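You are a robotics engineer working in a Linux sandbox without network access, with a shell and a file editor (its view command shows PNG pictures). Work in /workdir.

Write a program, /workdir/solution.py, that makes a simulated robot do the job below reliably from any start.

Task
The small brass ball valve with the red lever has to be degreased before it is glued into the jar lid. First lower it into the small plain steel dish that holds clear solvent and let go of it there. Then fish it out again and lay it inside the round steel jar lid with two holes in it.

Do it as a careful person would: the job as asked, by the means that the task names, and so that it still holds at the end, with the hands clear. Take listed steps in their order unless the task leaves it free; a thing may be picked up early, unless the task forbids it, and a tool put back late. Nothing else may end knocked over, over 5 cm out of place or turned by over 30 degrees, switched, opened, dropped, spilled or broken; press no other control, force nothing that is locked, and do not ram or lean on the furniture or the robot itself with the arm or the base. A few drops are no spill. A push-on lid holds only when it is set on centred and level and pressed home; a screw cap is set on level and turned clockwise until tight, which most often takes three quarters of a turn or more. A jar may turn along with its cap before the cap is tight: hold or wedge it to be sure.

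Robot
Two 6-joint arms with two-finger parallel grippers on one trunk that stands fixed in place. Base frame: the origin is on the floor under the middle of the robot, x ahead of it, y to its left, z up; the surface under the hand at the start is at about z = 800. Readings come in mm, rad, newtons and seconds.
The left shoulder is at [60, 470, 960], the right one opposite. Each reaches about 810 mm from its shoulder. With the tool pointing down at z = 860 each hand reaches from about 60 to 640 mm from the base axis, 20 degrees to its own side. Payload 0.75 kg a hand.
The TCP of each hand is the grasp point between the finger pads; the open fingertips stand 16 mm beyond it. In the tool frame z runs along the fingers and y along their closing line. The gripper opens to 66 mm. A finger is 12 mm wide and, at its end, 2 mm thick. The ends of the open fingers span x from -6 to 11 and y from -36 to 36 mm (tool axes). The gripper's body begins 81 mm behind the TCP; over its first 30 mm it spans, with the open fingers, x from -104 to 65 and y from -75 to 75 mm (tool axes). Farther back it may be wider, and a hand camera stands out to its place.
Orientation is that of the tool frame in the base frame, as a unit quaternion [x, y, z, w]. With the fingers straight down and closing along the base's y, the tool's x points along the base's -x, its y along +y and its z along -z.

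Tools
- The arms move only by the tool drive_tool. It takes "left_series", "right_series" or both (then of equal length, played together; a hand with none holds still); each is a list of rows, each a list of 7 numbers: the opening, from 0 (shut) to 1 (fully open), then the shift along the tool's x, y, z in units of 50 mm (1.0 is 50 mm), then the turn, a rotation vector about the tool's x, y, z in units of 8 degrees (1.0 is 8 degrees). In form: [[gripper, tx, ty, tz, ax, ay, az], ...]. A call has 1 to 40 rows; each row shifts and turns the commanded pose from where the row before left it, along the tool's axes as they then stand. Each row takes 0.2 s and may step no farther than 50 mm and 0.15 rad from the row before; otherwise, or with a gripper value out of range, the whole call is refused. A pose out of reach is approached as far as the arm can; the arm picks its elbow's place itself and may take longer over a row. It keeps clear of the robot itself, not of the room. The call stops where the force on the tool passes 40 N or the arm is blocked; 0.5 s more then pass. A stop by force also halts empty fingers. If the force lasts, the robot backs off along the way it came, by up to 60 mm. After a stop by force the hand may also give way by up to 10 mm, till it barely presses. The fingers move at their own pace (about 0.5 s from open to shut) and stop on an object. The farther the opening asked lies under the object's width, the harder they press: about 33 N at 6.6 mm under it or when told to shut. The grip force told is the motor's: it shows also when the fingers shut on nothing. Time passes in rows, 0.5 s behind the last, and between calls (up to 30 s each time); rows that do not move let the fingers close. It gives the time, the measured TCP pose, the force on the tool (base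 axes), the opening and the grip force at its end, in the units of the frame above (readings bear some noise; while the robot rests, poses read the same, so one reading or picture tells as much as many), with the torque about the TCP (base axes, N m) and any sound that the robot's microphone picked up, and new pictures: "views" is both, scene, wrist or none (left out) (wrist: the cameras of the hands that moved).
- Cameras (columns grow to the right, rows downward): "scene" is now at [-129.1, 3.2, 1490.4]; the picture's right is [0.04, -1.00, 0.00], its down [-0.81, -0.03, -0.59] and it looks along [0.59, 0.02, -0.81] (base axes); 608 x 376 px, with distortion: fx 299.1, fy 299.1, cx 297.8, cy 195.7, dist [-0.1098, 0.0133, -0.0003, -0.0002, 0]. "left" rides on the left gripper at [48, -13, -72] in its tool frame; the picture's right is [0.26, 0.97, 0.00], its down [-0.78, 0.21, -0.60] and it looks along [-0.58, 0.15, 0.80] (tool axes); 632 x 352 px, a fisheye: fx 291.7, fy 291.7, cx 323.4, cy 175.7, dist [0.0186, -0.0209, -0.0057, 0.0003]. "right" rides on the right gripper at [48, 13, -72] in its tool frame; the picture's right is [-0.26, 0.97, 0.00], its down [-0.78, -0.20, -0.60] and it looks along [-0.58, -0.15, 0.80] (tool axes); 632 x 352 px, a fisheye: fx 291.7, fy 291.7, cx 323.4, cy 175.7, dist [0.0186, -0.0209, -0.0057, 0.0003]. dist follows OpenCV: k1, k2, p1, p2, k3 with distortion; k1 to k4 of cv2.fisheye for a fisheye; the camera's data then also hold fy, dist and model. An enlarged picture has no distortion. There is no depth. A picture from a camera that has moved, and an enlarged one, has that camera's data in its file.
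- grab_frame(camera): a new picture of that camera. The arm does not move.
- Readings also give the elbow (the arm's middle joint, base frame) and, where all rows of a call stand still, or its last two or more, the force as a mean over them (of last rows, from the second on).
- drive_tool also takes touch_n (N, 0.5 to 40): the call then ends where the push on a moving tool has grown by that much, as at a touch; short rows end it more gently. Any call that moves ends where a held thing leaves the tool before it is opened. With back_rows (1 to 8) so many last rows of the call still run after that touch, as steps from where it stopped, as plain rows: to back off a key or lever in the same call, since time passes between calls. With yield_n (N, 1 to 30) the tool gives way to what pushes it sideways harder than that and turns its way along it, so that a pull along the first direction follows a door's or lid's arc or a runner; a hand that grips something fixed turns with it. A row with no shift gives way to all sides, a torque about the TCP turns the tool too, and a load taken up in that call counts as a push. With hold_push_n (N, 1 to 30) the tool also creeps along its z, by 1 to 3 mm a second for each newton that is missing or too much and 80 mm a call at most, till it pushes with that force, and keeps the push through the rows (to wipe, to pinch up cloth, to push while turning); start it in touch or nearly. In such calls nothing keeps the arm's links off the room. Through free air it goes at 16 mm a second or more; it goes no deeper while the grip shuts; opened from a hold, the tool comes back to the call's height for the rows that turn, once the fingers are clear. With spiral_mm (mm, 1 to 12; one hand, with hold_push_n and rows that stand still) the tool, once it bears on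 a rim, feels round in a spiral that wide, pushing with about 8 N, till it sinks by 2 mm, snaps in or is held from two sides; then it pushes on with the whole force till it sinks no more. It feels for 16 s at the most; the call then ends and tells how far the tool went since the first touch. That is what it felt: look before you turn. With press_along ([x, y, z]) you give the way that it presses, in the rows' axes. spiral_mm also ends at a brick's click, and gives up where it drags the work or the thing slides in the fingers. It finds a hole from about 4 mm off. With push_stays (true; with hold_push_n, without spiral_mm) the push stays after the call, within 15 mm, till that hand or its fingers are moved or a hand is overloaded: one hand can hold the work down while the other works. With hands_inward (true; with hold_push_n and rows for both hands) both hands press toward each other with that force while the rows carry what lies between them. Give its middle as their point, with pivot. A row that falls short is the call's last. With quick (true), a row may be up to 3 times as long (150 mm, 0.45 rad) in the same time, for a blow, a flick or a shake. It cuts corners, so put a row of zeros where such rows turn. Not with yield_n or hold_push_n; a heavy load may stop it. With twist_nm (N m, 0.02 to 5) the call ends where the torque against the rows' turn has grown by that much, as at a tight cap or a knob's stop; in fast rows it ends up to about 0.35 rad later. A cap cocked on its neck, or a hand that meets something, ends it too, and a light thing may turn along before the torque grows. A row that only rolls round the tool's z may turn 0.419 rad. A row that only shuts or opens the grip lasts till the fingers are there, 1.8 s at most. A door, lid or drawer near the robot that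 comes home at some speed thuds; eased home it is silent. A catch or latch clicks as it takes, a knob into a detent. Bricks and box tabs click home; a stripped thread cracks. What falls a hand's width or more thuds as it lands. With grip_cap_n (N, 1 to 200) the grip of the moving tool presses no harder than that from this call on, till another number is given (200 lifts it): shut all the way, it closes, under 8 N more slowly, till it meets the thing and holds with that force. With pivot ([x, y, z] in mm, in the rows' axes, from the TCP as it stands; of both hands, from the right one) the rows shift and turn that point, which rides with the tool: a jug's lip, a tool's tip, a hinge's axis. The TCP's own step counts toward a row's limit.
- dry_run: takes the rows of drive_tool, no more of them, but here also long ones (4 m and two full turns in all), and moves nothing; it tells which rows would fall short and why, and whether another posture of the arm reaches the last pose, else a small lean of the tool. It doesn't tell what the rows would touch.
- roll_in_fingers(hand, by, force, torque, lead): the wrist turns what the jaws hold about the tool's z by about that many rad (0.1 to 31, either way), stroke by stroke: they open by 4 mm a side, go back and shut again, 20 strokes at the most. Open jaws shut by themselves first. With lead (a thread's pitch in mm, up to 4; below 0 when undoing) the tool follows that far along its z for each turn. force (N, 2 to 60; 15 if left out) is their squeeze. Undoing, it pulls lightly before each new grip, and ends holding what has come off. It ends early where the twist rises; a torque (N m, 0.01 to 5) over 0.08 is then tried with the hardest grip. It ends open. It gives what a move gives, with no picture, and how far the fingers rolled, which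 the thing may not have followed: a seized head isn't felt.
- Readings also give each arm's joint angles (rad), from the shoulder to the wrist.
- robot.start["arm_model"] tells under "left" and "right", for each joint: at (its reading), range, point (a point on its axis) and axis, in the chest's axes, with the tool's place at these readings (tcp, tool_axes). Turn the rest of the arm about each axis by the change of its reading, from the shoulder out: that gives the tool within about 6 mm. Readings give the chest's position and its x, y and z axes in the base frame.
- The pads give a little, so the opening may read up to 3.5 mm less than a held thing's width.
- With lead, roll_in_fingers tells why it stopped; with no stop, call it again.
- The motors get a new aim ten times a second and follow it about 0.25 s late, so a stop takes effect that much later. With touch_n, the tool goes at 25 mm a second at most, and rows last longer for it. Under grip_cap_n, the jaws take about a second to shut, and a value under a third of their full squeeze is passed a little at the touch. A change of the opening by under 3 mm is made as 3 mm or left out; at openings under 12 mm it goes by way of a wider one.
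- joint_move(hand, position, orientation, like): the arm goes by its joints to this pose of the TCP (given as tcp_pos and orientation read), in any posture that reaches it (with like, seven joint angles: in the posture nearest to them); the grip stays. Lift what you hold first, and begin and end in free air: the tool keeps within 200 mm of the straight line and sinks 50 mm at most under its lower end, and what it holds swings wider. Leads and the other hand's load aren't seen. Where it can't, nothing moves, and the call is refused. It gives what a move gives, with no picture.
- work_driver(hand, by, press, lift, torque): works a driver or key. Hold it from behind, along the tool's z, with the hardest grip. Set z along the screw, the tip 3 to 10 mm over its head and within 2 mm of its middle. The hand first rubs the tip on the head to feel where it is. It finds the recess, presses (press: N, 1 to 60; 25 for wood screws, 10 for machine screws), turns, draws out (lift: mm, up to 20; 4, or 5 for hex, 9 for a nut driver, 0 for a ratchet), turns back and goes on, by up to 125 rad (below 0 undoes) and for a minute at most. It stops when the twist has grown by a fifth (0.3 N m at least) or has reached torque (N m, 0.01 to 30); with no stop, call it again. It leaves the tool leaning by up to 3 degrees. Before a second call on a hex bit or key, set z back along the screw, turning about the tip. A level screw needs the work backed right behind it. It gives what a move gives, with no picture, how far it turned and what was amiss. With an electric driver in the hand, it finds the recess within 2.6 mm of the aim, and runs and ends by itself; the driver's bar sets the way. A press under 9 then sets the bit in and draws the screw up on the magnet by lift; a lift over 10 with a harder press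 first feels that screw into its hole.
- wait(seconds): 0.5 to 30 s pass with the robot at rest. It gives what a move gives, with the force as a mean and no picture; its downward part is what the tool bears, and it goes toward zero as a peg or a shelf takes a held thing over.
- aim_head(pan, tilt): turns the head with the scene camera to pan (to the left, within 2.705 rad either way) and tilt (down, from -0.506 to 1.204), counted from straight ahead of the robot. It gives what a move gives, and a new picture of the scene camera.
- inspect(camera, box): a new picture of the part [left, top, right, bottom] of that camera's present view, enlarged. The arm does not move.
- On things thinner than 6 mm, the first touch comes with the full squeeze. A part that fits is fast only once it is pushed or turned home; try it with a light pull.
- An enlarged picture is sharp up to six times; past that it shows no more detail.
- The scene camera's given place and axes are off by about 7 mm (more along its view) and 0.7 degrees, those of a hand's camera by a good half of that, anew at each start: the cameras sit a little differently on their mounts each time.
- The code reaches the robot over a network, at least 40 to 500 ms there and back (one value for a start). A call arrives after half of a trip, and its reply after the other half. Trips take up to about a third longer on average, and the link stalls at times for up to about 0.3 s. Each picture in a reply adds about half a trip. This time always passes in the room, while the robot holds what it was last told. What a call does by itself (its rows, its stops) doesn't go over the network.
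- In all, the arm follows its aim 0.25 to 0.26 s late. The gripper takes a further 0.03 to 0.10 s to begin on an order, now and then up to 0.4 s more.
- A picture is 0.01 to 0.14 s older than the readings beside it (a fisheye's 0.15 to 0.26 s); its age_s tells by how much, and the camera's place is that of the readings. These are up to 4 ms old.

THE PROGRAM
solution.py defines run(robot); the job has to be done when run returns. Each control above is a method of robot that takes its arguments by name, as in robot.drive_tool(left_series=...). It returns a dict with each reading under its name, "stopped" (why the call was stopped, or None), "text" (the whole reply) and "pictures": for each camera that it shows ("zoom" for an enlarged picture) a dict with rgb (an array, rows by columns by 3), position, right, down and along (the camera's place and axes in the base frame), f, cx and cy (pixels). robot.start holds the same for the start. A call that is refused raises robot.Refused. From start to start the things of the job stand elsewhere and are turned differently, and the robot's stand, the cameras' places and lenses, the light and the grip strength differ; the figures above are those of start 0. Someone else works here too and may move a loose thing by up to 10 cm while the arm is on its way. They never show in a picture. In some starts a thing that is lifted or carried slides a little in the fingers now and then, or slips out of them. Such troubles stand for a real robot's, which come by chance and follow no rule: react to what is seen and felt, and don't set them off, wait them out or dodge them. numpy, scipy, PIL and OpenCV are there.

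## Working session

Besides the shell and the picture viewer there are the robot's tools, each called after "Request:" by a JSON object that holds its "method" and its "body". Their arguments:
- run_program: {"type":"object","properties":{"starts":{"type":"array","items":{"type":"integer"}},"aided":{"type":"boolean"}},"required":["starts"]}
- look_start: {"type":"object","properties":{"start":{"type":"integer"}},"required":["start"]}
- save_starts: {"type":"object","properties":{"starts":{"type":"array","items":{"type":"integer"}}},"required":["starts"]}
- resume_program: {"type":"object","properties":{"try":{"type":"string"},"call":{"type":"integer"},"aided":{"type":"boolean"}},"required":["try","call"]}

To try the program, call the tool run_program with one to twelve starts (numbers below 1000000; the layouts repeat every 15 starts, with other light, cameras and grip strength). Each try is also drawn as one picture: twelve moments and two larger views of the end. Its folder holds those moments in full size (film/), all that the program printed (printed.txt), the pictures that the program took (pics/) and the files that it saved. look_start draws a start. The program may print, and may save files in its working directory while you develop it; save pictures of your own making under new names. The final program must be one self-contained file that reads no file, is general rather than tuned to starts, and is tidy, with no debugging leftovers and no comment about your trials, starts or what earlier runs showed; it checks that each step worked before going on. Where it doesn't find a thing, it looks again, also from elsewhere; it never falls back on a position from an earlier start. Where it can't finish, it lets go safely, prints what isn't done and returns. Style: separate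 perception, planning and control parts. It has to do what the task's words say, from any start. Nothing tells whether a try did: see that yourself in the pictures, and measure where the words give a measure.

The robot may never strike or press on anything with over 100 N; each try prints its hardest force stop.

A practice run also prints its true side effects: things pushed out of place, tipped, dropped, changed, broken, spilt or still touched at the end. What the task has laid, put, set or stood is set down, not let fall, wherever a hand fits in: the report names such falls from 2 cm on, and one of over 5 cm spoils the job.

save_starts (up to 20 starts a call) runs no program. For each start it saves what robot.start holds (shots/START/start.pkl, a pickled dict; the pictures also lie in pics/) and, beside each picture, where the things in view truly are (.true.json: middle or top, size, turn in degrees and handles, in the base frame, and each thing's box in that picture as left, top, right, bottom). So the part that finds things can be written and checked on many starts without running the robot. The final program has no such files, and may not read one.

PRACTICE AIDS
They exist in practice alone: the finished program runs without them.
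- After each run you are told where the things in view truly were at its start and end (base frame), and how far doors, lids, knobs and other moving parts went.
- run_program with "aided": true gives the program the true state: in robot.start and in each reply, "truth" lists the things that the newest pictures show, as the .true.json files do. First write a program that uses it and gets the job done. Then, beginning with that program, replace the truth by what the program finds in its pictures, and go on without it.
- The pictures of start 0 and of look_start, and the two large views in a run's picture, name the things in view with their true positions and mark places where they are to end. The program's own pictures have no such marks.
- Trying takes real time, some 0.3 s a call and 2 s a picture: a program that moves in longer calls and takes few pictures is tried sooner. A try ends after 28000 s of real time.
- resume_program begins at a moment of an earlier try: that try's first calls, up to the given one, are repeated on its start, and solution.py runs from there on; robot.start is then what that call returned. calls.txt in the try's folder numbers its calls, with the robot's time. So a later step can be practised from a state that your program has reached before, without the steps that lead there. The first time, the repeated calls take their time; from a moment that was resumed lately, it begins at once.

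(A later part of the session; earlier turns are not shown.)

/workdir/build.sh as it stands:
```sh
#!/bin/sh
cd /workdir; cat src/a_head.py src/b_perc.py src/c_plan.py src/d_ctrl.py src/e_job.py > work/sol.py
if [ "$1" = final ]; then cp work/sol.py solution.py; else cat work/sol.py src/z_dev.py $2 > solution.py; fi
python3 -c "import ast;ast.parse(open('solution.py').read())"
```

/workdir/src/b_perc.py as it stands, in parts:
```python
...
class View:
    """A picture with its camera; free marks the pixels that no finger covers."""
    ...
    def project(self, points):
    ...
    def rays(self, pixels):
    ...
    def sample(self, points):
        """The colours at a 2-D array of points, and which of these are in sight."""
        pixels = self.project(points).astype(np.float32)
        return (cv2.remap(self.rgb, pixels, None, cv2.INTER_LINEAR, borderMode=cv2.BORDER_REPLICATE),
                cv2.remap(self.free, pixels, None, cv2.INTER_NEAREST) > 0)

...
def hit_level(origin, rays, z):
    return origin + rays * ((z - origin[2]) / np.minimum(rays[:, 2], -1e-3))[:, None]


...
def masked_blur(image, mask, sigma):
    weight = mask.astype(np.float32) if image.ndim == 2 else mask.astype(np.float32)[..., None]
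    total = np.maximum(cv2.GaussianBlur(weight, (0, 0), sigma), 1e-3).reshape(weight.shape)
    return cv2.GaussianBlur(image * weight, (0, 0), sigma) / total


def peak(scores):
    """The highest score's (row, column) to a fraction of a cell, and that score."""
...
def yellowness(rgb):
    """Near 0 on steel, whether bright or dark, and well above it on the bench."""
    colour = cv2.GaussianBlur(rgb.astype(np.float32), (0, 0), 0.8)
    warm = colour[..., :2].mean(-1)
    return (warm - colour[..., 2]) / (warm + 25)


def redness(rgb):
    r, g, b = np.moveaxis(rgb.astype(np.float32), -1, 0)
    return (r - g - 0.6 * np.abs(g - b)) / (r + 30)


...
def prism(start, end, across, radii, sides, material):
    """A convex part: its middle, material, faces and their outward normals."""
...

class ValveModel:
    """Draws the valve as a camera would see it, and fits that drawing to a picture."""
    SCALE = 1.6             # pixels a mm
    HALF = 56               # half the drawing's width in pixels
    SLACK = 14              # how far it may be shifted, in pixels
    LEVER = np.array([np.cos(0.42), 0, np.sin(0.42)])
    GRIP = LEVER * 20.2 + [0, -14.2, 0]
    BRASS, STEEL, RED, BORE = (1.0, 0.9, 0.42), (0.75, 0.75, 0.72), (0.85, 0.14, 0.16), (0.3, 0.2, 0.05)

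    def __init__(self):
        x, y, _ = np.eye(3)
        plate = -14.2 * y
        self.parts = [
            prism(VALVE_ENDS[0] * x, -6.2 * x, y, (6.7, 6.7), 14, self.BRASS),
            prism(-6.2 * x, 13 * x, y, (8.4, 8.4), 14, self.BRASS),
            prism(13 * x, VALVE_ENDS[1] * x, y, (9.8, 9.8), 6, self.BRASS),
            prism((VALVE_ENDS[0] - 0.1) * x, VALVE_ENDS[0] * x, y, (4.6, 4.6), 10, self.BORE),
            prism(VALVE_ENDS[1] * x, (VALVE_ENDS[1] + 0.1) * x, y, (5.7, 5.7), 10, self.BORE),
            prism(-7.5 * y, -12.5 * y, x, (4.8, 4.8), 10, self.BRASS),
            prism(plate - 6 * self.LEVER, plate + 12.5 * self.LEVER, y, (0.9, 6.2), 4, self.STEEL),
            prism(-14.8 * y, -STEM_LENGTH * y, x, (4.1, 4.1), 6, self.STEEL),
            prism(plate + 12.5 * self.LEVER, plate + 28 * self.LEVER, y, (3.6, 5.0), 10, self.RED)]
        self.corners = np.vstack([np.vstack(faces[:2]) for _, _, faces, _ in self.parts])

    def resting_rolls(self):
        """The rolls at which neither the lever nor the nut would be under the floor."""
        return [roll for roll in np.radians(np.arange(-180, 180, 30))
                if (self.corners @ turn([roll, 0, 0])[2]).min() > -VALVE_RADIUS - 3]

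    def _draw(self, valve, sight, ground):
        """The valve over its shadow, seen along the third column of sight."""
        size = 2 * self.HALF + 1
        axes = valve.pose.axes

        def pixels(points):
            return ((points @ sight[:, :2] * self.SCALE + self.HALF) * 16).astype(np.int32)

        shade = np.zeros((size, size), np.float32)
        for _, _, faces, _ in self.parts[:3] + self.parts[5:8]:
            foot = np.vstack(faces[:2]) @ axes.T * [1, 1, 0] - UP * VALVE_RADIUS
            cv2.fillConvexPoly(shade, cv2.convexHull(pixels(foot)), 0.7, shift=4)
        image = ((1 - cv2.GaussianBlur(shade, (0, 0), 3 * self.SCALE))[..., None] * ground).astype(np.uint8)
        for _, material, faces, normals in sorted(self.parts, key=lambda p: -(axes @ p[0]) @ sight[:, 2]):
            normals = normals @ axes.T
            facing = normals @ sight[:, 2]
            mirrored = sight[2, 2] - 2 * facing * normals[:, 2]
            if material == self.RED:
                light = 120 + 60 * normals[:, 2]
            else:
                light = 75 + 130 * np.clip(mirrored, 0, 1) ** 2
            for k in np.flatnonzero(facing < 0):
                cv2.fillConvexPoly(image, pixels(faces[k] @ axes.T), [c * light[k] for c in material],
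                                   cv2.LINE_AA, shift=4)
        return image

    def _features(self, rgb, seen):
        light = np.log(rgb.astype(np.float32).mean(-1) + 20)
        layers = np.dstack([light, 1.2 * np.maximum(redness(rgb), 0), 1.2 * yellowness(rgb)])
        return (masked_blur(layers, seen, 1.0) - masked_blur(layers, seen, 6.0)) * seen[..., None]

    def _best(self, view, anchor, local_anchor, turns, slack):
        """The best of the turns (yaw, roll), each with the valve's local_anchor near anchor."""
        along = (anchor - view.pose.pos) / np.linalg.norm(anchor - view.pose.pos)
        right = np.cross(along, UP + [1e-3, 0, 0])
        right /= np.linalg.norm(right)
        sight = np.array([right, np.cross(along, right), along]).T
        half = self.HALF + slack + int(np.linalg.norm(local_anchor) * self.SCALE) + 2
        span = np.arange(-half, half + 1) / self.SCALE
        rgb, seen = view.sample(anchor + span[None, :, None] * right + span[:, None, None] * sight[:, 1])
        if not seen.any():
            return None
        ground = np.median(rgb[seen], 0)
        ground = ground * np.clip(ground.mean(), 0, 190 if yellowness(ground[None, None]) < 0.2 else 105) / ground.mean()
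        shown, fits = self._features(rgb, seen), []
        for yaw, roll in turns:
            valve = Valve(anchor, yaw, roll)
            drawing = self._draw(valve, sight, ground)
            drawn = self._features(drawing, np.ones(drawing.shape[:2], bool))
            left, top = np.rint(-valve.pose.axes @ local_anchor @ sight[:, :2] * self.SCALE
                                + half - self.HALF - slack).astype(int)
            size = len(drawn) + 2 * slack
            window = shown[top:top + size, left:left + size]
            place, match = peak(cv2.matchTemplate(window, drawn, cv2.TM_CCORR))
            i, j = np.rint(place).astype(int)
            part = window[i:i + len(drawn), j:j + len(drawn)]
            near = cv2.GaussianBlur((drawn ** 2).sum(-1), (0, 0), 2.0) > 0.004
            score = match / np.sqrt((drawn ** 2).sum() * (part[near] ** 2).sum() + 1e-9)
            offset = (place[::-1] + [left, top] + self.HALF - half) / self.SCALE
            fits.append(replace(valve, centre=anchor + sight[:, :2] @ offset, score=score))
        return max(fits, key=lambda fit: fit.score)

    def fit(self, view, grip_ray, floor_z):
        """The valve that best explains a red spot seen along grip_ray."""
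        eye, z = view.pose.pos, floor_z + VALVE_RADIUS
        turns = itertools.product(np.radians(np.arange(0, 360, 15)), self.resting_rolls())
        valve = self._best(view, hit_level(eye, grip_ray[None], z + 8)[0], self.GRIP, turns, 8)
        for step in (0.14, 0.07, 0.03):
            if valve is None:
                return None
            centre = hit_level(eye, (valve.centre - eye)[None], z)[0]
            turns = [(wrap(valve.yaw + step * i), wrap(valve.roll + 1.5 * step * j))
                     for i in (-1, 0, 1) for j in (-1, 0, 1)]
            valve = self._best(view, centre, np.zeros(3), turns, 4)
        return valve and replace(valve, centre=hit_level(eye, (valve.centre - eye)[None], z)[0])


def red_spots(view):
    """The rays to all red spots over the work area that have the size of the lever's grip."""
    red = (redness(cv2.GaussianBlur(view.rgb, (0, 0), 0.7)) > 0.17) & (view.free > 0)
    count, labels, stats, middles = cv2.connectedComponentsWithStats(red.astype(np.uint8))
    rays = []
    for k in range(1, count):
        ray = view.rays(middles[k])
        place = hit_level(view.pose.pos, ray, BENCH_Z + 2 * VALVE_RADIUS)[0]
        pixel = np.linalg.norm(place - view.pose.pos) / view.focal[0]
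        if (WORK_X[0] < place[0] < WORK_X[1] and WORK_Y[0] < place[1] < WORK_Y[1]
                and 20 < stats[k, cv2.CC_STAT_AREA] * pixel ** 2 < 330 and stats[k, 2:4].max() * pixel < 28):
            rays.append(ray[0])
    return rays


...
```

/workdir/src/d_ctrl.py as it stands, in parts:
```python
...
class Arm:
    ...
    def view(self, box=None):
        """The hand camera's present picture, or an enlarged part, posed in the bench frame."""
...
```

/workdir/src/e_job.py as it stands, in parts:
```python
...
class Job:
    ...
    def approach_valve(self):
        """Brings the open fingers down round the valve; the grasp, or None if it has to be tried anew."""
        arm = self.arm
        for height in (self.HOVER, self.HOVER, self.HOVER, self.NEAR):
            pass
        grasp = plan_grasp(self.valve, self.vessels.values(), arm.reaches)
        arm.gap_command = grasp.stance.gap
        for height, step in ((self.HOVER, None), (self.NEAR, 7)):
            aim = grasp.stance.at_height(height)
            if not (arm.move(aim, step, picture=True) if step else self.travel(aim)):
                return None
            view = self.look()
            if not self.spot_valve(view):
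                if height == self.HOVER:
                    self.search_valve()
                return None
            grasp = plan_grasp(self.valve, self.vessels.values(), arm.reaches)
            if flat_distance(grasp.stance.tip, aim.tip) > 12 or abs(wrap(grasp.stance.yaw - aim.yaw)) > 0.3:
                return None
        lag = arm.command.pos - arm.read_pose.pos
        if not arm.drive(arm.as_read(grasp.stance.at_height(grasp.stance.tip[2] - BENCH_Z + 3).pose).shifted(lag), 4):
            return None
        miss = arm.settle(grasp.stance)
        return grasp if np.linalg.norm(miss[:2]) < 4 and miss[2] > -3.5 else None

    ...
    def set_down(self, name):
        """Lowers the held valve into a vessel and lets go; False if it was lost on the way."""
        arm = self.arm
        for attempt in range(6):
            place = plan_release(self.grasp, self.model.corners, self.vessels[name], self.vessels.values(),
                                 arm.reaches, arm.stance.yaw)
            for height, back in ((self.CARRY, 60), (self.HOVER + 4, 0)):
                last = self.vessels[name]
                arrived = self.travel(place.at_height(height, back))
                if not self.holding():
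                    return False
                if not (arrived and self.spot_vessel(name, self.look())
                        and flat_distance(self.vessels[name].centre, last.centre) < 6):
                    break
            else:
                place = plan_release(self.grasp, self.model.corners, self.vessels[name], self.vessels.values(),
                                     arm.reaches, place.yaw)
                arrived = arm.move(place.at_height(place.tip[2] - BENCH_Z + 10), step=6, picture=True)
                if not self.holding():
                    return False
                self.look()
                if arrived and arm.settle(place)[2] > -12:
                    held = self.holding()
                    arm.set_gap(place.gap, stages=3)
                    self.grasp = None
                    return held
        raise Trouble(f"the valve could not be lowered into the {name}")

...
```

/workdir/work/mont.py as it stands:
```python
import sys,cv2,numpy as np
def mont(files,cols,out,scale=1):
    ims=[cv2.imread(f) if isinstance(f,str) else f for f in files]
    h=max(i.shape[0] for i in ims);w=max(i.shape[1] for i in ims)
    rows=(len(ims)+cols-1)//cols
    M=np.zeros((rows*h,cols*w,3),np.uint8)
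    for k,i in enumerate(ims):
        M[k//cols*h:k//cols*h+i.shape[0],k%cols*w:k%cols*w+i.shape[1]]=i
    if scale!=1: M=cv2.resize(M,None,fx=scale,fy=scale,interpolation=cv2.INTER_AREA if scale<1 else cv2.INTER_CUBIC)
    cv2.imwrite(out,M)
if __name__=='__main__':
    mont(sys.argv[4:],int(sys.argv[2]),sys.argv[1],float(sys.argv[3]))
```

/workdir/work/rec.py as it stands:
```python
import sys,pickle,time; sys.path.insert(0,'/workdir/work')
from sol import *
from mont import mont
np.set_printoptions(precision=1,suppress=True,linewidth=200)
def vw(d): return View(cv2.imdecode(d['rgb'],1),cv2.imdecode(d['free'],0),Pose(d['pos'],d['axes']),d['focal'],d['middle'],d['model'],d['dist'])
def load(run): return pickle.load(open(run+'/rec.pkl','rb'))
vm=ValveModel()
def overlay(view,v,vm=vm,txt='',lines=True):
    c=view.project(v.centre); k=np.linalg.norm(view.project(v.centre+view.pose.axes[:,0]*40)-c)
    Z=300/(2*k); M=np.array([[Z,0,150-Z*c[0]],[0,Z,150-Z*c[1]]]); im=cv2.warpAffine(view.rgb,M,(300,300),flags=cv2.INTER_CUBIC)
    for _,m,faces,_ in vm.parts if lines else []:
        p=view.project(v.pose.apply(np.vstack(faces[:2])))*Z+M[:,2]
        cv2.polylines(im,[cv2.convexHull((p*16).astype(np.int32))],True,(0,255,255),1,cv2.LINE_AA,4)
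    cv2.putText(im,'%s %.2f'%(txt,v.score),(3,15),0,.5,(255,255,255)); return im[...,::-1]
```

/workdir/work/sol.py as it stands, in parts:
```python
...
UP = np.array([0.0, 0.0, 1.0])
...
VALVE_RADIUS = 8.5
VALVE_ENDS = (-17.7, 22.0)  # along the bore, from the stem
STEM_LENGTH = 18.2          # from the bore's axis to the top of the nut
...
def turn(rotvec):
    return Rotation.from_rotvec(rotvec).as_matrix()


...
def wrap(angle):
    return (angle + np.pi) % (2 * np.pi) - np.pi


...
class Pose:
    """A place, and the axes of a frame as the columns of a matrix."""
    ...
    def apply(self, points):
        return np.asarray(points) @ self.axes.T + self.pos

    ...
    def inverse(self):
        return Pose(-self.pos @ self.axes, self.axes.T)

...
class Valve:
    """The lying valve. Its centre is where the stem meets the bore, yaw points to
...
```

View /workdir/work/m.png

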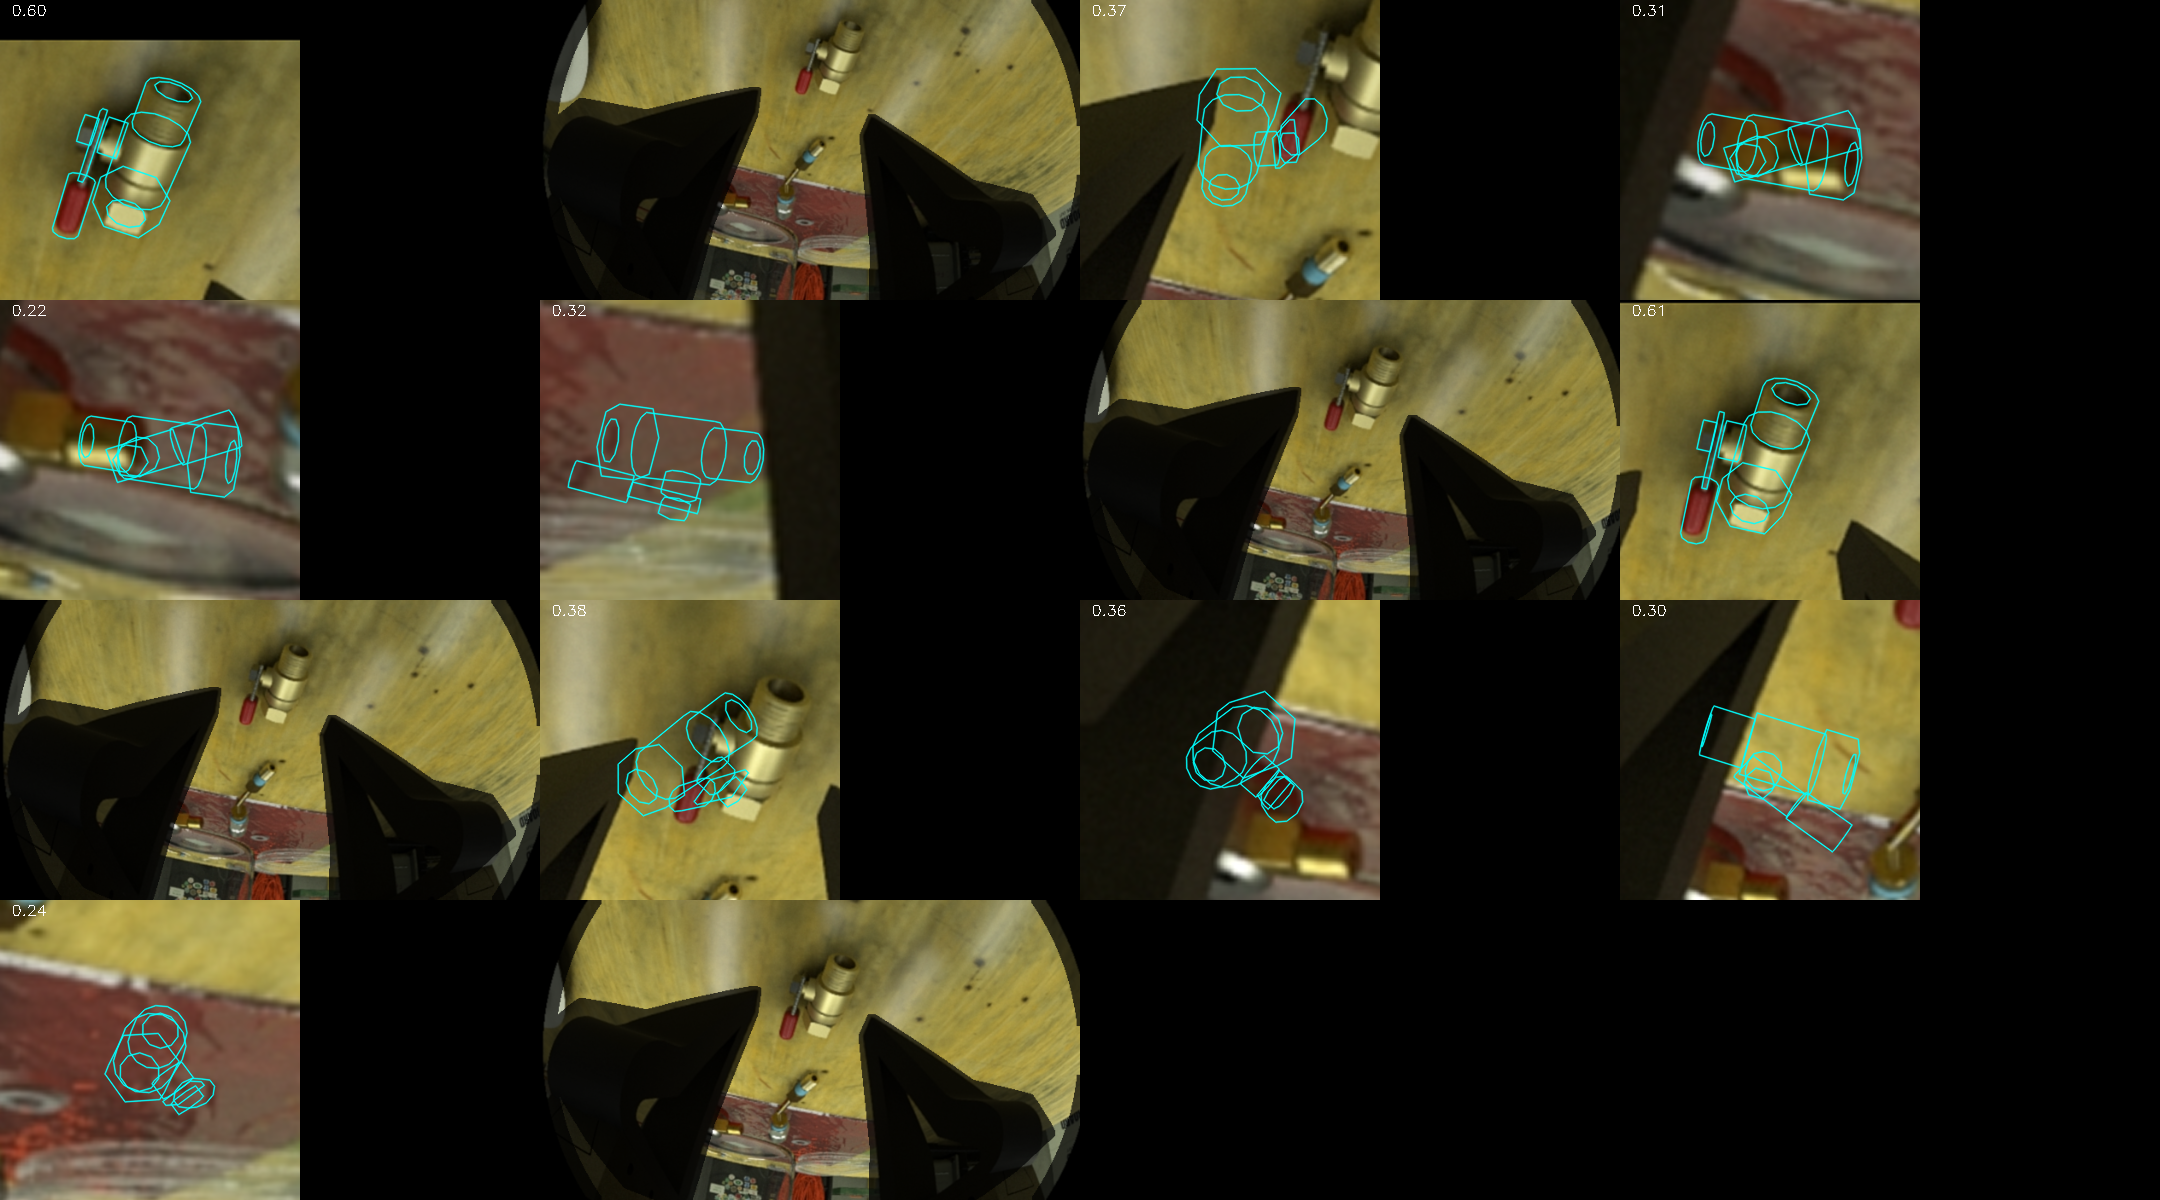

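```bash
cd /workdir; python3 - <<'E'
s=open('src/b_perc.py').read()
a=s.index('class ValveModel:'); b=s.index('def red_spots(view):')
new='''class ValveModel:
    """Draws the valve as a camera would see it, and fits that drawing to a picture."""
    SCALE = 1.6             # pixels a mm
    HALF = 58               # half the drawing's width in pixels
    WIDE = 130              # half the width of the picture's part that it is laid on
    LEVER = np.array([np.cos(0.42), 0, np.sin(0.42)])
    GRIP = LEVER * 20.2 + [0, -14.2, 0]
    BRASS, STEEL, RED, BORE = (1.0, 0.9, 0.42), (0.75, 0.75, 0.72), (0.85, 0.14, 0.16), (0.3, 0.2, 0.05)

    def __init__(self):
        x, y, _ = np.eye(3)
        plate = -14.2 * y
        self.parts = [
            prism(VALVE_ENDS[0] * x, -6.2 * x, y, (6.7, 6.7), 14, self.BRASS),
            prism(-6.2 * x, 13 * x, y, (8.4, 8.4), 14, self.BRASS),
            prism(13 * x, VALVE_ENDS[1] * x, y, (9.8, 9.8), 6, self.BRASS),
            prism((VALVE_ENDS[0] - 0.1) * x, VALVE_ENDS[0] * x, y, (4.6, 4.6), 10, self.BORE),
            prism(VALVE_ENDS[1] * x, (VALVE_ENDS[1] + 0.1) * x, y, (5.7, 5.7), 10, self.BORE),
            prism(-7.5 * y, -12.5 * y, x, (4.8, 4.8), 10, self.BRASS),
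            prism(plate - 6 * self.LEVER, plate + 12.5 * self.LEVER, y, (0.9, 6.2), 4, self.STEEL),
            prism(-14.8 * y, -STEM_LENGTH * y, x, (4.1, 4.1), 6, self.STEEL),
            prism(plate + 12.5 * self.LEVER, plate + 28 * self.LEVER, y, (3.6, 5.0), 10, self.RED)]
        self.corners = np.vstack([np.vstack(faces[:2]) for _, _, faces, _ in self.parts])

    def resting_rolls(self):
        """The rolls at which neither the lever nor the nut would be under the floor."""
        return [roll for roll in np.radians(np.arange(-180, 180, 30))
                if (self.corners @ turn([roll, 0, 0])[2]).min() > -VALVE_RADIUS - 3]

    def _draw(self, valve, lens, corner, ground):
        """The valve over its shadow, in the part of the lens's picture that begins at corner."""
        size, pose = 2 * self.HALF + 1, valve.pose

        def pixels(points):
            return ((lens.project(points) - corner) * 16).astype(np.int32)

        shade = np.zeros((size, size), np.float32)
        for _, _, faces, _ in self.parts[:3] + self.parts[5:8]:
            foot = pose.apply(np.vstack(faces[:2]))
            foot[:, 2] = valve.centre[2] - VALVE_RADIUS
            cv2.fillConvexPoly(shade, cv2.convexHull(pixels(foot)), 0.7, shift=4)
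        image = ((1 - cv2.GaussianBlur(shade, (0, 0), 3 * self.SCALE))[..., None] * ground).astype(np.uint8)
        eye = pose.inverse().apply(lens.pose.pos)
        for middle, material, faces, normals in sorted(self.parts, key=lambda p: -np.linalg.norm(p[0] - eye)):
            sight = (middle - eye) / np.linalg.norm(middle - eye)
            facing, upward = normals @ sight, normals @ pose.axes[2]
            if material == self.RED:
                light = 120 + 60 * upward
            else:
                light = 75 + 130 * np.clip(sight @ pose.axes[2] - 2 * facing * upward, 0, 1) ** 2
            outlines = np.split(pixels(pose.apply(np.vstack(faces))), np.cumsum([len(f) for f in faces]))
            for k in np.flatnonzero(facing < 0):
                cv2.fillConvexPoly(image, outlines[k], [c * light[k] for c in material], cv2.LINE_AA, shift=4)
        return image

    def _features(self, rgb, seen):
        light = np.log(rgb.astype(np.float32).mean(-1) + 20)
        layers = np.dstack([light, 1.2 * np.maximum(redness(rgb), 0), 1.2 * yellowness(rgb)])
        return (masked_blur(layers, seen, 1.0) - masked_blur(layers, seen, 6.0)) * seen[..., None]

    def _matcher(self, view, target):
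        """A function that shifts a valve near target to where its drawing matches best."""
        eye = view.pose.pos
        distance = np.linalg.norm(target - eye)
        along = (target - eye) / distance
        right = np.cross(along, UP + [1e-3, 0, 0])
        right /= np.linalg.norm(right)
        down = np.cross(along, right)
        span = np.arange(-self.WIDE, self.WIDE + 1) / self.SCALE
        rgb, seen = view.sample(target + span[None, :, None] * right + span[:, None, None] * down)
        lens = View(rgb, seen, Pose(eye, np.array([right, down, along]).T),
                    np.full(2, distance * self.SCALE), np.full(2, self.WIDE))
        near = seen & (np.hypot(span[:, None], span[None, :]) < 40)
        ground = np.median(rgb[near], 0) if near.any() else np.ones(3)
        ground *= min((190 if yellowness(ground[None, None]) < 0.2 else 105) / ground.mean(), 1)
        shown = self._features(rgb, seen)

        def match(valve, slack):
            middle = lens.project(valve.centre)
            left, top = corner = np.rint(middle).astype(int) - self.HALF
            size = 2 * self.HALF + 1
            if corner.min() < slack or corner.max() + size + slack > len(span):
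                return replace(valve, score=0.0)
            drawn = self._features(self._draw(valve, lens, corner, ground), np.ones((size, size), bool))
            window = shown[top - slack:top + size + slack, left - slack:left + size + slack]
            place, product = peak(cv2.matchTemplate(window, drawn, cv2.TM_CCORR))
            i, j = np.rint(place).astype(int)
            covered = cv2.GaussianBlur((drawn ** 2).sum(-1), (0, 0), 2.0) > 0.004
            score = product / np.sqrt((drawn ** 2).sum() * (window[i:i + size, j:j + size][covered] ** 2).sum() + 1e-9)
            centre = hit_level(eye, lens.rays(middle + place[::-1] - slack), valve.centre[2])[0]
            return replace(valve, centre=centre, score=float(score))

        return match

    def _refine(self, match, valve, steps):
        for step in steps:
            turns = ((0, 0), (-1, 0), (1, 0), (0, -1.5), (0, 1.5))
            valve = max((match(replace(valve, yaw=wrap(valve.yaw + step * i), roll=wrap(valve.roll + step * j)), 4)
                         for i, j in turns), key=lambda fit: fit.score)
        return valve

    def track(self, view, valve):
        """The best fit close to a known pose."""
        match = self._matcher(view, valve.centre)
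        return self._refine(match, match(valve, 12), (0.14, 0.14, 0.07, 0.07, 0.03, 0.03))

    def fit(self, view, grip_ray, floor_z):
        """The valve that best explains a red spot seen along grip_ray."""
        eye, z = view.pose.pos, floor_z + VALVE_RADIUS
        match = self._matcher(view, hit_level(eye, grip_ray[None], z + 8)[0])
        fits = []
        for yaw, roll in itertools.product(np.radians(np.arange(0, 360, 15)), self.resting_rolls()):
            arm = Valve(np.zeros(3), yaw, roll).pose.apply(self.GRIP)
            fits.append(match(Valve(hit_level(eye, grip_ray[None], z + arm[2])[0] - arm, yaw, roll), 6))
        fits = [self._refine(match, fit, (0.14, 0.07)) for fit in sorted(fits, key=lambda fit: -fit.score)[:5]]
        return self.track(view, max(fits, key=lambda fit: fit.score))


'''
open('src/b_perc.py','w').write(s[:a]+new+s[b:])
E
./build.sh; cat > work/t2.py <<'E'
from rec import *
outs=[]
for run in sys.argv[1:]:
  for r in load(run):
    if r['kind']=='valve':
      for v in map(vw,r['views']):
        for s in red_spots(v):
            t=time.time(); f=vm.fit(v,s,800); print(r['n'],f.centre,'%.0f %.0f %.2f %.1fs'%(np.degrees(f.yaw),np.degrees(f.roll),f.score,time.time()-t))
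            if f.score>.38: outs.append(overlay(v,f,txt=str(r['n'])))
mont(outs,7,'work/m.png')
E
python3 work/t2.py runs/008_start2
```

```text
15 [819.4 343.4 808.5] -180 -162 0.34 1.3s
15 [624.1 179.  808.5] 0 6 0.67 1.3s
16 [806.1 333.5 808.5] -180 -162 0.34 1.4s
16 [615.2 171.6 808.5] 0 6 0.67 1.3s
21 [615.3 171.6 808.5] 0 6 0.60 1.3s
22 [615.3 171.1 808.5] -2 0 0.62 1.2s
22 [869.  108.5 808.5] 125 -144 0.31 1.2s
22 [790.9 157.5 808.5] -56 -165 0.27 1.3s
22 [845.2 279.2 808.5] -95 -120 0.32 1.3s
25 [615.4 171.5 808.5] 0 6 0.64 1.3s
26 [615.3 171.1 808.5] -2 0 0.64 1.3s
26 [871.5 105.1 808.5] 104 -153 0.37 1.3s
26 [748.2 169.4 808.5] -11 0 0.28 1.3s
26 [794.6 219.8 808.5] 97 18 0.25 1.3s
29 [615.4 171.6 808.5] 0 6 0.63 1.2s
29 [862.7 105.3 808.5] 100 -150 0.30 1.3s
30 [615.3 171.1 808.5] -2 0 0.63 1.3s
30 [870.5 105.1 808.5] 104 -153 0.30 1.3s
30 [748.  169.3 808.5] -11 0 0.30 1.3s
33 [615.3 171.3 808.5] 0 3 0.61 1.3s
34 [615.4 171.1 808.5] -2 0 0.64 1.3s
34 [869.6 105.2 808.5] 104 -150 0.32 1.3s
34 [747.9 169.5 808.5] -11 0 0.30 1.3s
37 [615.5 171.6 808.5] 0 6 0.62 1.2s
38 [615.3 171.1 808.5] -2 0 0.64 1.3s
38 [748.  169.4 808.5] -11 0 0.31 1.3s
38 [737.8 217.6 808.5] 104 15 0.37 1.3s
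38 [780.8 242.6 808.5] 8 -132 0.28 1.3s
41 [615.4 171.5 808.5] 0 6 0.59 1.3s
41 [874.6 144.2 808.5] 113 -156 0.30 1.3s
41 [870.  304.1 808.5] 176 -150 0.21 1.3s
42 [615.3 171.1 808.5] -2 0 0.64 1.3s
42 [870.5 105.  808.5] 104 -150 0.34 1.2s
42 [748.1 169.4 808.5] -11 0 0.30 1.3s
42 [736.7 217.5 808.5] 99 15 0.32 1.3s
45 [615.3 171.3 808.5] -3 0 0.61 1.3s
45 [839.8 166.1 808.5] -108 12 0.34 1.3s
45 [922.2 306.  808.5] 168 -162 0.21 1.3s
46 [615.3 171.2 808.5] -2 0 0.64 1.3s
49 [615.5 171.5 808.5] 0 6 0.58 1.3s
49 [876.3 147.3 808.5] 135 -156 0.27 1.2s
50 [615.3 171.4 808.5] 0 3 0.62 1.3s
50 [867.5 104.7 808.5] 101 -150 0.27 1.3s
50 [748.1 169.7 808.5] -11 0 0.29 1.3s
50 [869.4 142.1 808.5] 109 -156 0.27 1.3s
50 [795.9 218.7 808.5] 101 21 0.24 1.3s
```

View /workdir/work/m.png

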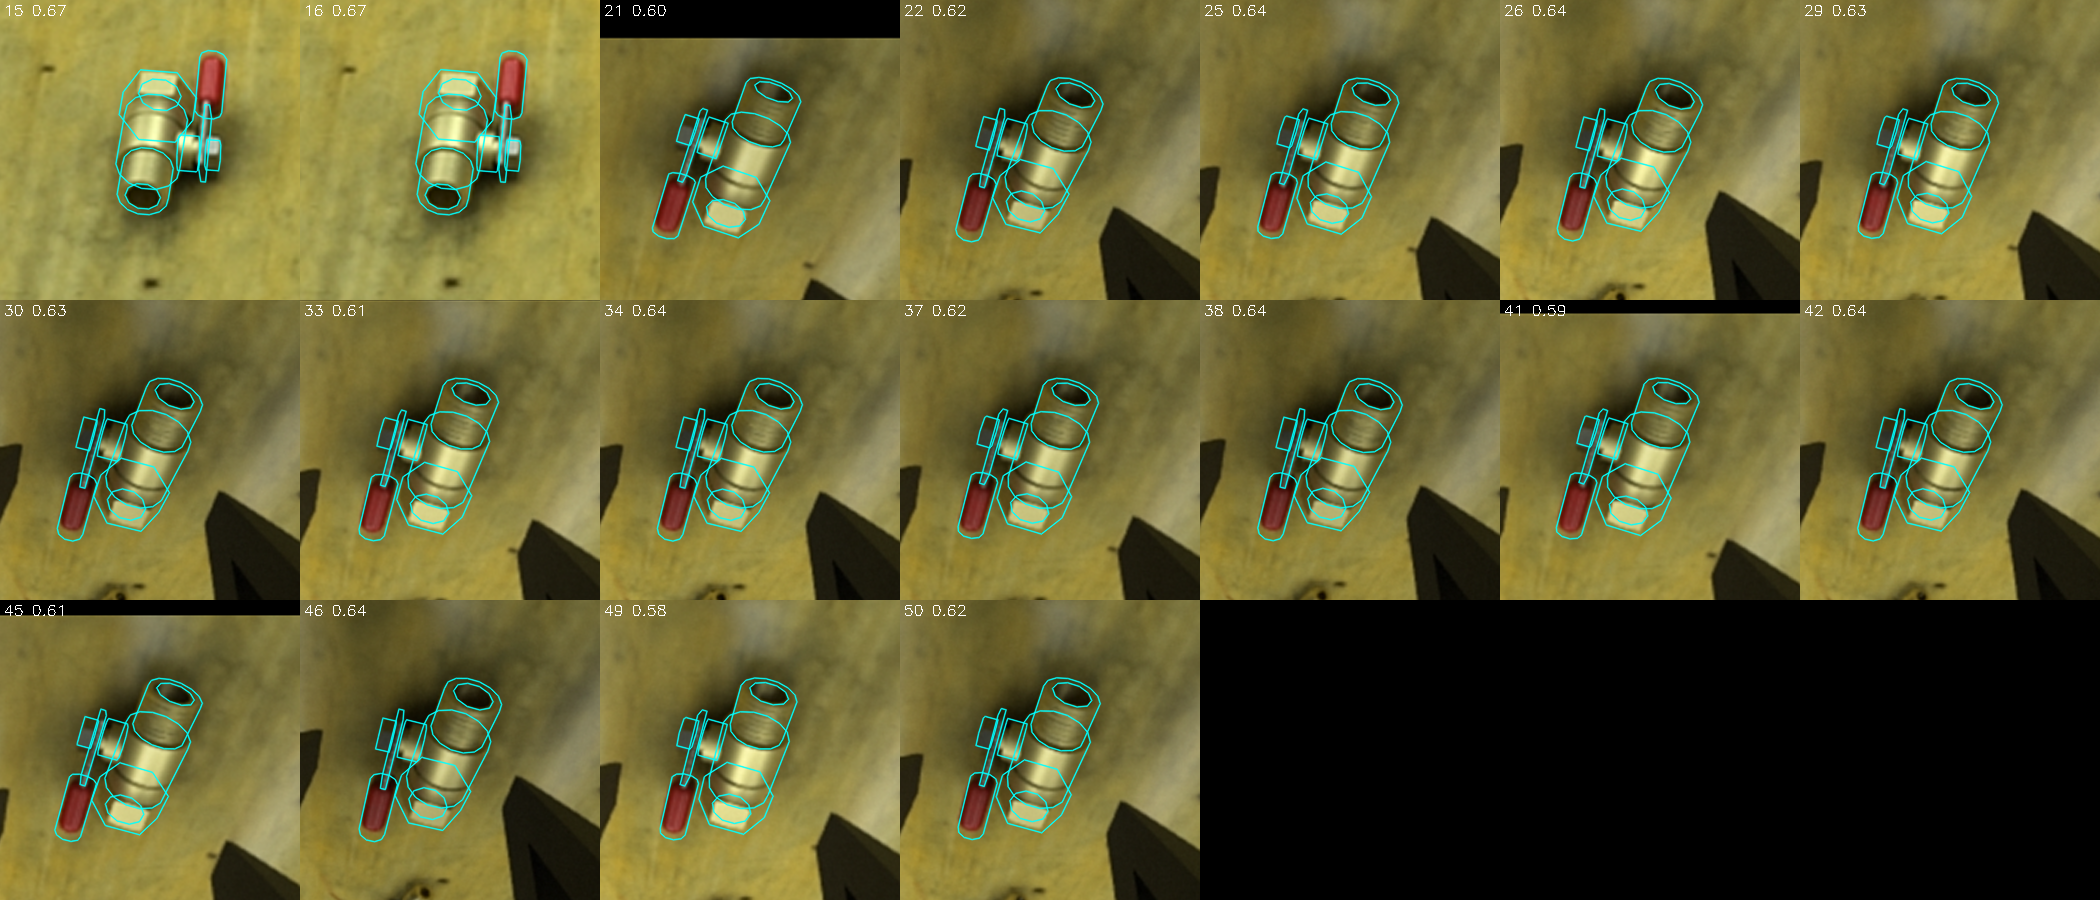

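```bash
cd /workdir; python3 - <<'E'
s=open('src/e_job.py').read()
s=s.replace("""        for height in (self.HOVER, self.HOVER, self.HOVER, self.NEAR):
            pass
""","").replace("for attempt in range(6)","for _ in range(6)")
open('src/e_job.py','w').write(s)
E
./build.sh
```

```text
(no output)
```

Request:
{"method": "run_program", "body": {"starts": [2]}}

```text
start 2: the program ran to its end; ended at 143 s after 69 calls; force stops 2, the hardest at 40 N; side effects: none; picture: runs/009_start2/film.png
truly, at the start (base frame, mm): 
truly, at the end (base frame, mm): brass ball valve middle [314.0, -43.0, 810.0], turned -90.0 degrees; steel solvent dish middle [386.0, 222.0, 816.0], turned -107.0 degrees; steel jar lid middle [320.0, -46.0, 815.0], turned -8.0 degrees; brass lock nut middle [446.0, 610.0, 803.0], turned -50.0 degrees; sandpaper scrap middle [479.0, 578.0, 801.0], its own corners [[437.0, 575.0, 800.0], [471.0, 537.0, 805.0], [520.0, 581.0, 802.0], [485.0, 620.0, 802.0]], 100% lying open; blue shop towel middle [605.0, -411.0, 811.0], its own corners [[544.0, -352.0, 803.0], [540.0, -363.0, 808.0], [524.0, -373.0, 810.0], [544.0, -352.0, 818.0]], 29% lying open; hand brush middle [547.0, -743.0, 818.0], turned -86.0 degrees
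truly, parts that move: red valve lever turns from 90 (shut) to 0 (open) degrees: 24.1 at the start, 24.1 to 24.1 on the way, 24.1 at the end
Done: the valve has been in the solvent and lies in the lid.
```

```bash
cd /workdir; cat runs/009_start2/dev.txt | sed -n 12,200p | cut -c1-260
```

```text
    mount [ 47.3 -10.9 -73.2]
    correct [-12.   -0.9  -0.4] [ 1.4 -1.2 -0.6] tip [497.3 282.9 896.6] yaw -13 lean 5 gap 66.0
== pick
    plan_grasp [618.  166.7 803.2] yaw 0 lean 19 gap 46.8 w 26.8
  #20 t=32 l 11 tip [618.5 166.9 861.2] yaw -0 lean 18 gap 47.0 lag [-0.6 -0.3  0.7] F [-31.  19.  -4.] grip 0.0 
  #21 t=33 l 3 tip [620.5 165.6 851. ] yaw 0 lean 19 gap 47.0 lag [-2.5  1.  -5. ] F [ 6. -3.  5.] grip 0.1 
    correct [-11.7  -4.3   0.7] [ 1.1 -1.3 -0.3] tip [620.8 162.1 852.1] yaw 0 lean 19 gap 47.0
    find_valve 1 [615.3 171.6 808.5] yaw 0 roll 6 score 0.63
    plan_grasp [618.1 166.7 803.2] yaw 0 lean 19 gap 46.8 w 26.8
  #22 t=37 l 6 tip [619.4 163.6 825.1] yaw 0 lean 19 gap 47.0 lag [-1.2  3.  -5.1] F [ 6. -4.  6.] grip 0.1 
    correct [-11.7  -4.2   0.6] [ 1.1 -1.3 -0.5] tip [619.3 163.7 825. ] yaw -0 lean 19 gap 47.0
    find_valve 1 [615.2 171.3 808.5] yaw 0 roll 3 score 0.64
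    plan_grasp [618.1 166.4 803.2] yaw 0 lean 19 gap 46.8 w 26.8
  #23 t=44 l 6 tip [617.7 165.6 805.9] yaw -0 lean 19 gap 47.0 lag [-0.8  3.8 -4.7] F [ 7. -5.  5.] grip 0.1 
  #24 t=45 l 2 tip [618.2 166.2 803.6] yaw -0 lean 19 gap 47.0 lag [-1.   4.  -5.1] F [ 5. -3.  6.] grip 0.0 
  #25 t=48 l 7 tip [619.3 166.9 803. ] yaw -0 lean 19 gap 25.4 lag [-2.1  3.3 -4.5] F [11. -7.  7.] grip 22.6 
  #26 t=50 l 7 tip [610.7 172.2 822.6] yaw -0 lean 16 gap 25.4 lag [ 5.7 -1.6 32.7] F [ -2.   2. -10.] grip 22.8 
  #27 t=51 l 5 tip [613.7 170.6 865.7] yaw -0 lean 16 gap 25.4 lag [ 2.8 -0.  27. ] F [-8.  4. -9.] grip 23.1 
== set_down dish
    plan_release [397.4 219.7 804.5] yaw -0 lean 19 gap 42.8
  #28 t=53 l 20 tip [610.6 170.6 872. ] yaw -0 lean 17 gap 25.4 lag [0. 0. 0.] F [-30.  16.  -3.] grip 23.0 stopped in row 3 (left hand): the force on the tool passed its limit at 40 N (the readings are from after the stop); the commanded pose is now the measu
    plan_release [397.4 219.7 804.5] yaw -0 lean 19 gap 42.8
  #29 t=54 l 20 tip [597.8 174.8 849.1] yaw 0 lean 15 gap 25.4 lag [0. 0. 0.] F [-30.  17.  -3.] grip 22.7 stopped in row 4 (left hand): the force on the tool passed its limit at 40 N (the readings are from after the stop); the commanded pose is now the measur
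    plan_release [397.4 219.7 804.5] yaw 0 lean 19 gap 42.8
  #30 t=59 l 19 tip [339.  223.4 854. ] yaw 0 lean 18 gap 25.4 lag [-1.8 -3.4  7.9] F [ 11. -12.  -4.] grip 22.7 
    correct [-14.   -3.3  -0.2] [ 0.3 -1.1 -1.5] tip [336.7 224.1 853.2] yaw -1 lean 18 gap 25.4
    refind 1 10 [399.4 220.2] -> [400.2 220.3] [39. 83.]
  #31 t=61 l 5 tip [397.9 221.3 863.4] yaw -0 lean 19 gap 25.4 lag [-0.4 -1.7 -1.4] F [-12.  10.  -1.] grip 23.1 
  #32 t=62 l 3 tip [400.5 218.7 856.2] yaw -0 lean 20 gap 25.4 lag [-2.9  0.8 -6.1] F [ 0. -2.  7.] grip 22.6 
    correct [-13.7  -3.5  -0.1] [ 0.5 -1.  -1.4] tip [400.8 218.6 856.3] yaw 0 lean 20 gap 25.4
    refind 1 10 [400.2 220.3] -> [400.5 220.3] [48. 84.]
    plan_release [398.5 219.7 804.5] yaw 0 lean 19 gap 42.8
  #33 t=65 l 8 tip [401.9 220.  821.2] yaw 0 lean 20 gap 25.4 lag [-3.2 -0.3 -6.6] F [ 2. -3.  6.] grip 23.0 
    correct [-14.2  -4.    0. ] [ 0.3 -0.9 -1.5] tip [401.3 219.5 821.3] yaw 0 lean 20 gap 25.4
  #34 t=67 l 6 tip [401.8 219.6 807. ] yaw 0 lean 20 gap 25.4 lag [-6.4 -0.3 -9.1] F [ 1. -0. 12.] grip 23.1 
  #35 t=69 l 3 tip [402.1 219.6 806.7] yaw 0 lean 20 gap 25.5 lag [ -9.9  -0.2 -11.3] F [10. -6. 14.] grip 23.2 
  #36 t=70 l 3 tip [402.1 219.6 806.8] yaw 0 lean 21 gap 25.5 lag [-13.5  -0.2 -13.5] F [12. -4. 15.] grip 22.6 
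  #37 t=71 l 2 tip [401.  219.5 806.8] yaw -0 lean 21 gap 25.5 lag [-15.9  -0.  -13.7] F [15. -7. 12.] grip 23.4 
  #38 t=72 l 2 tip [397.5 219.2 806.8] yaw -0 lean 21 gap 25.5 lag [-14.9   0.5 -13.7] F [16. -8. 12.] grip 23.2 
  #39 t=74 l 5 tip [394.3 215.  807.2] yaw -1 lean 21 gap 42.1 lag [-11.7   4.5 -14.1] F [ 7. -6. 11.] grip 0.1 
  #40 t=76 l 6 tip [380.6 225.9 829.1] yaw -0 lean 18 gap 42.6 lag [ 1.2 -5.7 12.4] F [ -0.   2. -10.] grip 0.1 
  #41 t=78 l 4 tip [380.3 226.5 856.2] yaw 0 lean 18 gap 42.6 lag [ 1.4 -6.2 12.2] F [  0.   2. -11.] grip 0.1 
    correct [-13.4  -3.2  -0.1] [ 0.4 -1.1 -1.5] tip [381.3 227.3 856.1] yaw 0 lean 18 gap 42.6
    find_valve 1 [386.4 232.4 809.5] yaw 2 roll 12 score 0.72
== pick
    plan_grasp [389.1 227.7 803.9] yaw 2 lean 15 gap 46.7 w 26.7
  #44 t=87 l 4 tip [388.5 230.9 848. ] yaw 2 lean 15 gap 46.6 lag [ 0.7 -3.2 -2. ] F [-13.   8.   2.] grip 0.1 
    correct [-13.2  -3.    0.2] [ 0.5 -1.2 -1.3] tip [388.7 231.1 848.3] yaw 2 lean 15 gap 46.6
    find_valve 1 [386.  232.3 809.5] yaw 2 roll 12 score 0.71
    plan_grasp [388.7 227.5 803.9] yaw 2 lean 15 gap 46.7 w 26.7
  #45 t=91 l 6 tip [392.5 227.3 825.6] yaw 2 lean 16 gap 46.6 lag [-3.5  0.2 -5.6] F [ 2. -2.  7.] grip 0.0 
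    correct [-13.6  -2.9   0.2] [ 0.5 -1.1 -1.4] tip [392.  227.4 825.6] yaw 2 lean 16 gap 46.6
    find_valve 1 [386.3 232.5 809.5] yaw 0 roll 6 score 0.59
    plan_grasp [388.8 227.6 803.9] yaw 0 lean 15 gap 46.8 w 26.8
  #46 t=94 l 6 tip [390.  227.6 807.3] yaw -0 lean 16 gap 46.6 lag [-4.5  0.1 -5.9] F [ 3. -3.  6.] grip 0.1 
  #47 t=96 l 2 tip [390.5 227.7 806.5] yaw 0 lean 16 gap 46.8 lag [-6.1  0.1 -8.5] F [ 3. -4. 11.] grip 0.1 
  #48 t=97 l 2 tip [390.7 227.5 806.2] yaw 0 lean 16 gap 47.1 lag [ -8.    0.3 -10.8] F [ 2. -3. 16.] grip 1.2 
  #49 t=98 l 2 tip [390.9 227.4 806.2] yaw -0 lean 17 gap 47.3 lag [-10.1   0.5 -13.1] F [ 6. -4. 20.] grip 2.0 
  #50 t=99 l 2 tip [391.  227.3 806.3] yaw -0 lean 17 gap 47.2 lag [-12.2   0.8 -13.1] F [ 8. -3. 20.] grip 1.4 
  #51 t=100 l 2 tip [390.8 227.4 806.5] yaw -1 lean 17 gap 46.9 lag [-14.1   0.9 -13.3] F [12. -6. 18.] grip 0.6 
  #52 t=102 l 7 tip [390.3 228.3 806.1] yaw -1 lean 17 gap 25.5 lag [-13.6   0.  -12.9] F [ 9. -4. 19.] grip 22.5 
  #53 t=105 l 7 tip [374.2 234.5 834. ] yaw 0 lean 14 gap 25.5 lag [ 1.6 -5.6 12.8] F [ -1.   1. -11.] grip 22.5 
  #54 t=106 l 4 tip [374.5 234.9 861.2] yaw 0 lean 14 gap 25.5 lag [ 1.2 -5.9 11.6] F [ -0.   1. -11.] grip 21.8 
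== set_down lid
    plan_release [306.6 -46.4 804.3] yaw 0 lean 15 gap 42.8
  #56 t=114 l 22 tip [250.5 -41.  859.5] yaw 0 lean 16 gap 25.5 lag [-3.7 -5.6  2.5] F [-6. 24. -2.] grip 22.6 
    correct [-13.8  -4.   -2.3] [-0.  -1.4 -0.9] tip [250.4 -42.2 857.1] yaw 1 lean 16 gap 25.5
    refind 1 10 [309. -46.] -> [309.1 -45.4] [53. 78.]
  #57 t=116 l 5 tip [308.3 -41.5 860.5] yaw 0 lean 16 gap 25.5 lag [-1.4 -4.8  1.5] F [-11.  26.  -2.] grip 22.7 
  #58 t=117 l 3 tip [309.9 -44.  853.1] yaw 0 lean 16 gap 25.5 lag [-3.  -2.4 -3. ] F [ 2. -6.  6.] grip 22.2 
    correct [-13.5  -4.5  -1.6] [ 0.1 -1.4 -0.8] tip [310.2 -44.5 853.8] yaw 0 lean 16 gap 25.5
    refind 1 10 [309.1 -45.4] -> [309.7 -46.2] [44. 83.]
    plan_release [307.3 -46.7 804.3] yaw 0 lean 15 gap 42.8
  #59 t=120 l 9 tip [310.6 -45.3 816.6] yaw 0 lean 16 gap 25.5 lag [-3.1 -1.4 -2.2] F [ 1. -6.  4.] grip 22.3 
    correct [-13.6  -4.   -1.8] [ 0.1 -1.4 -0.9] tip [310.5 -44.8 816.4] yaw 0 lean 16 gap 25.5
  #60 t=122 l 5 tip [309.5 -45.3 804.6] yaw 0 lean 16 gap 25.5 lag [-5.3 -2.6 -2.4] F [-0.  2.  5.] grip 22.7 
  #61 t=124 l 2 tip [309.3 -45.5 804.6] yaw 0 lean 16 gap 25.5 lag [-7.3 -3.8 -2.7] F [-7. 19.  4.] grip 22.9 
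  #62 t=125 l 2 tip [309.2 -45.9 804.6] yaw 0 lean 16 gap 25.5 lag [-9.2 -4.5 -2.9] F [-4. 14.  5.] grip 21.9 
  #63 t=126 l 2 tip [307.9 -46.9 804.6] yaw 0 lean 16 gap 25.5 lag [-9.7 -4.2 -3.2] F [1. 4. 6.] grip 22.3 
  #64 t=129 l 5 tip [308.2 -47.2 804.7] yaw 0 lean 16 gap 42.5 lag [-10.   -4.   -3.3] F [ 1. -4. -0.] grip 0.1 
  #65 t=131 l 7 tip [300.6 -43.  824.4] yaw 0 lean 15 gap 42.5 lag [-2.7 -7.4 28.2] F [ 0.  2. -8.] grip 0.1 
  #66 t=133 l 5 tip [301.1 -43.9 855.8] yaw 0 lean 15 gap 42.5 lag [-3.2 -6.5 28.4] F [-1.  2. -9.] grip 0.2 
    correct [-13.4  -4.3  -2. ] [ 0.1 -1.4 -0.7] tip [301.3 -44.2 855.6] yaw 0 lean 15 gap 42.5
    find_valve 1 [301.9 -41.4 809.5] yaw 0 roll -5 score 0.64
== withdraw
  #68 t=138 l 8 tip [302.3 -46.6 921.2] yaw 1 lean 15 gap 42.5 lag [-4.1 -4.2 23.2] F [ -2.   7. -10.] grip 0.0 
  #69 t=143 l 23 tip [ 298.7  520.3 1083.6] yaw -0 lean 1 gap 42.5 lag [ 1.3 -0.4  1.5] F [-10.  -3. -12.] grip 0.1 
```

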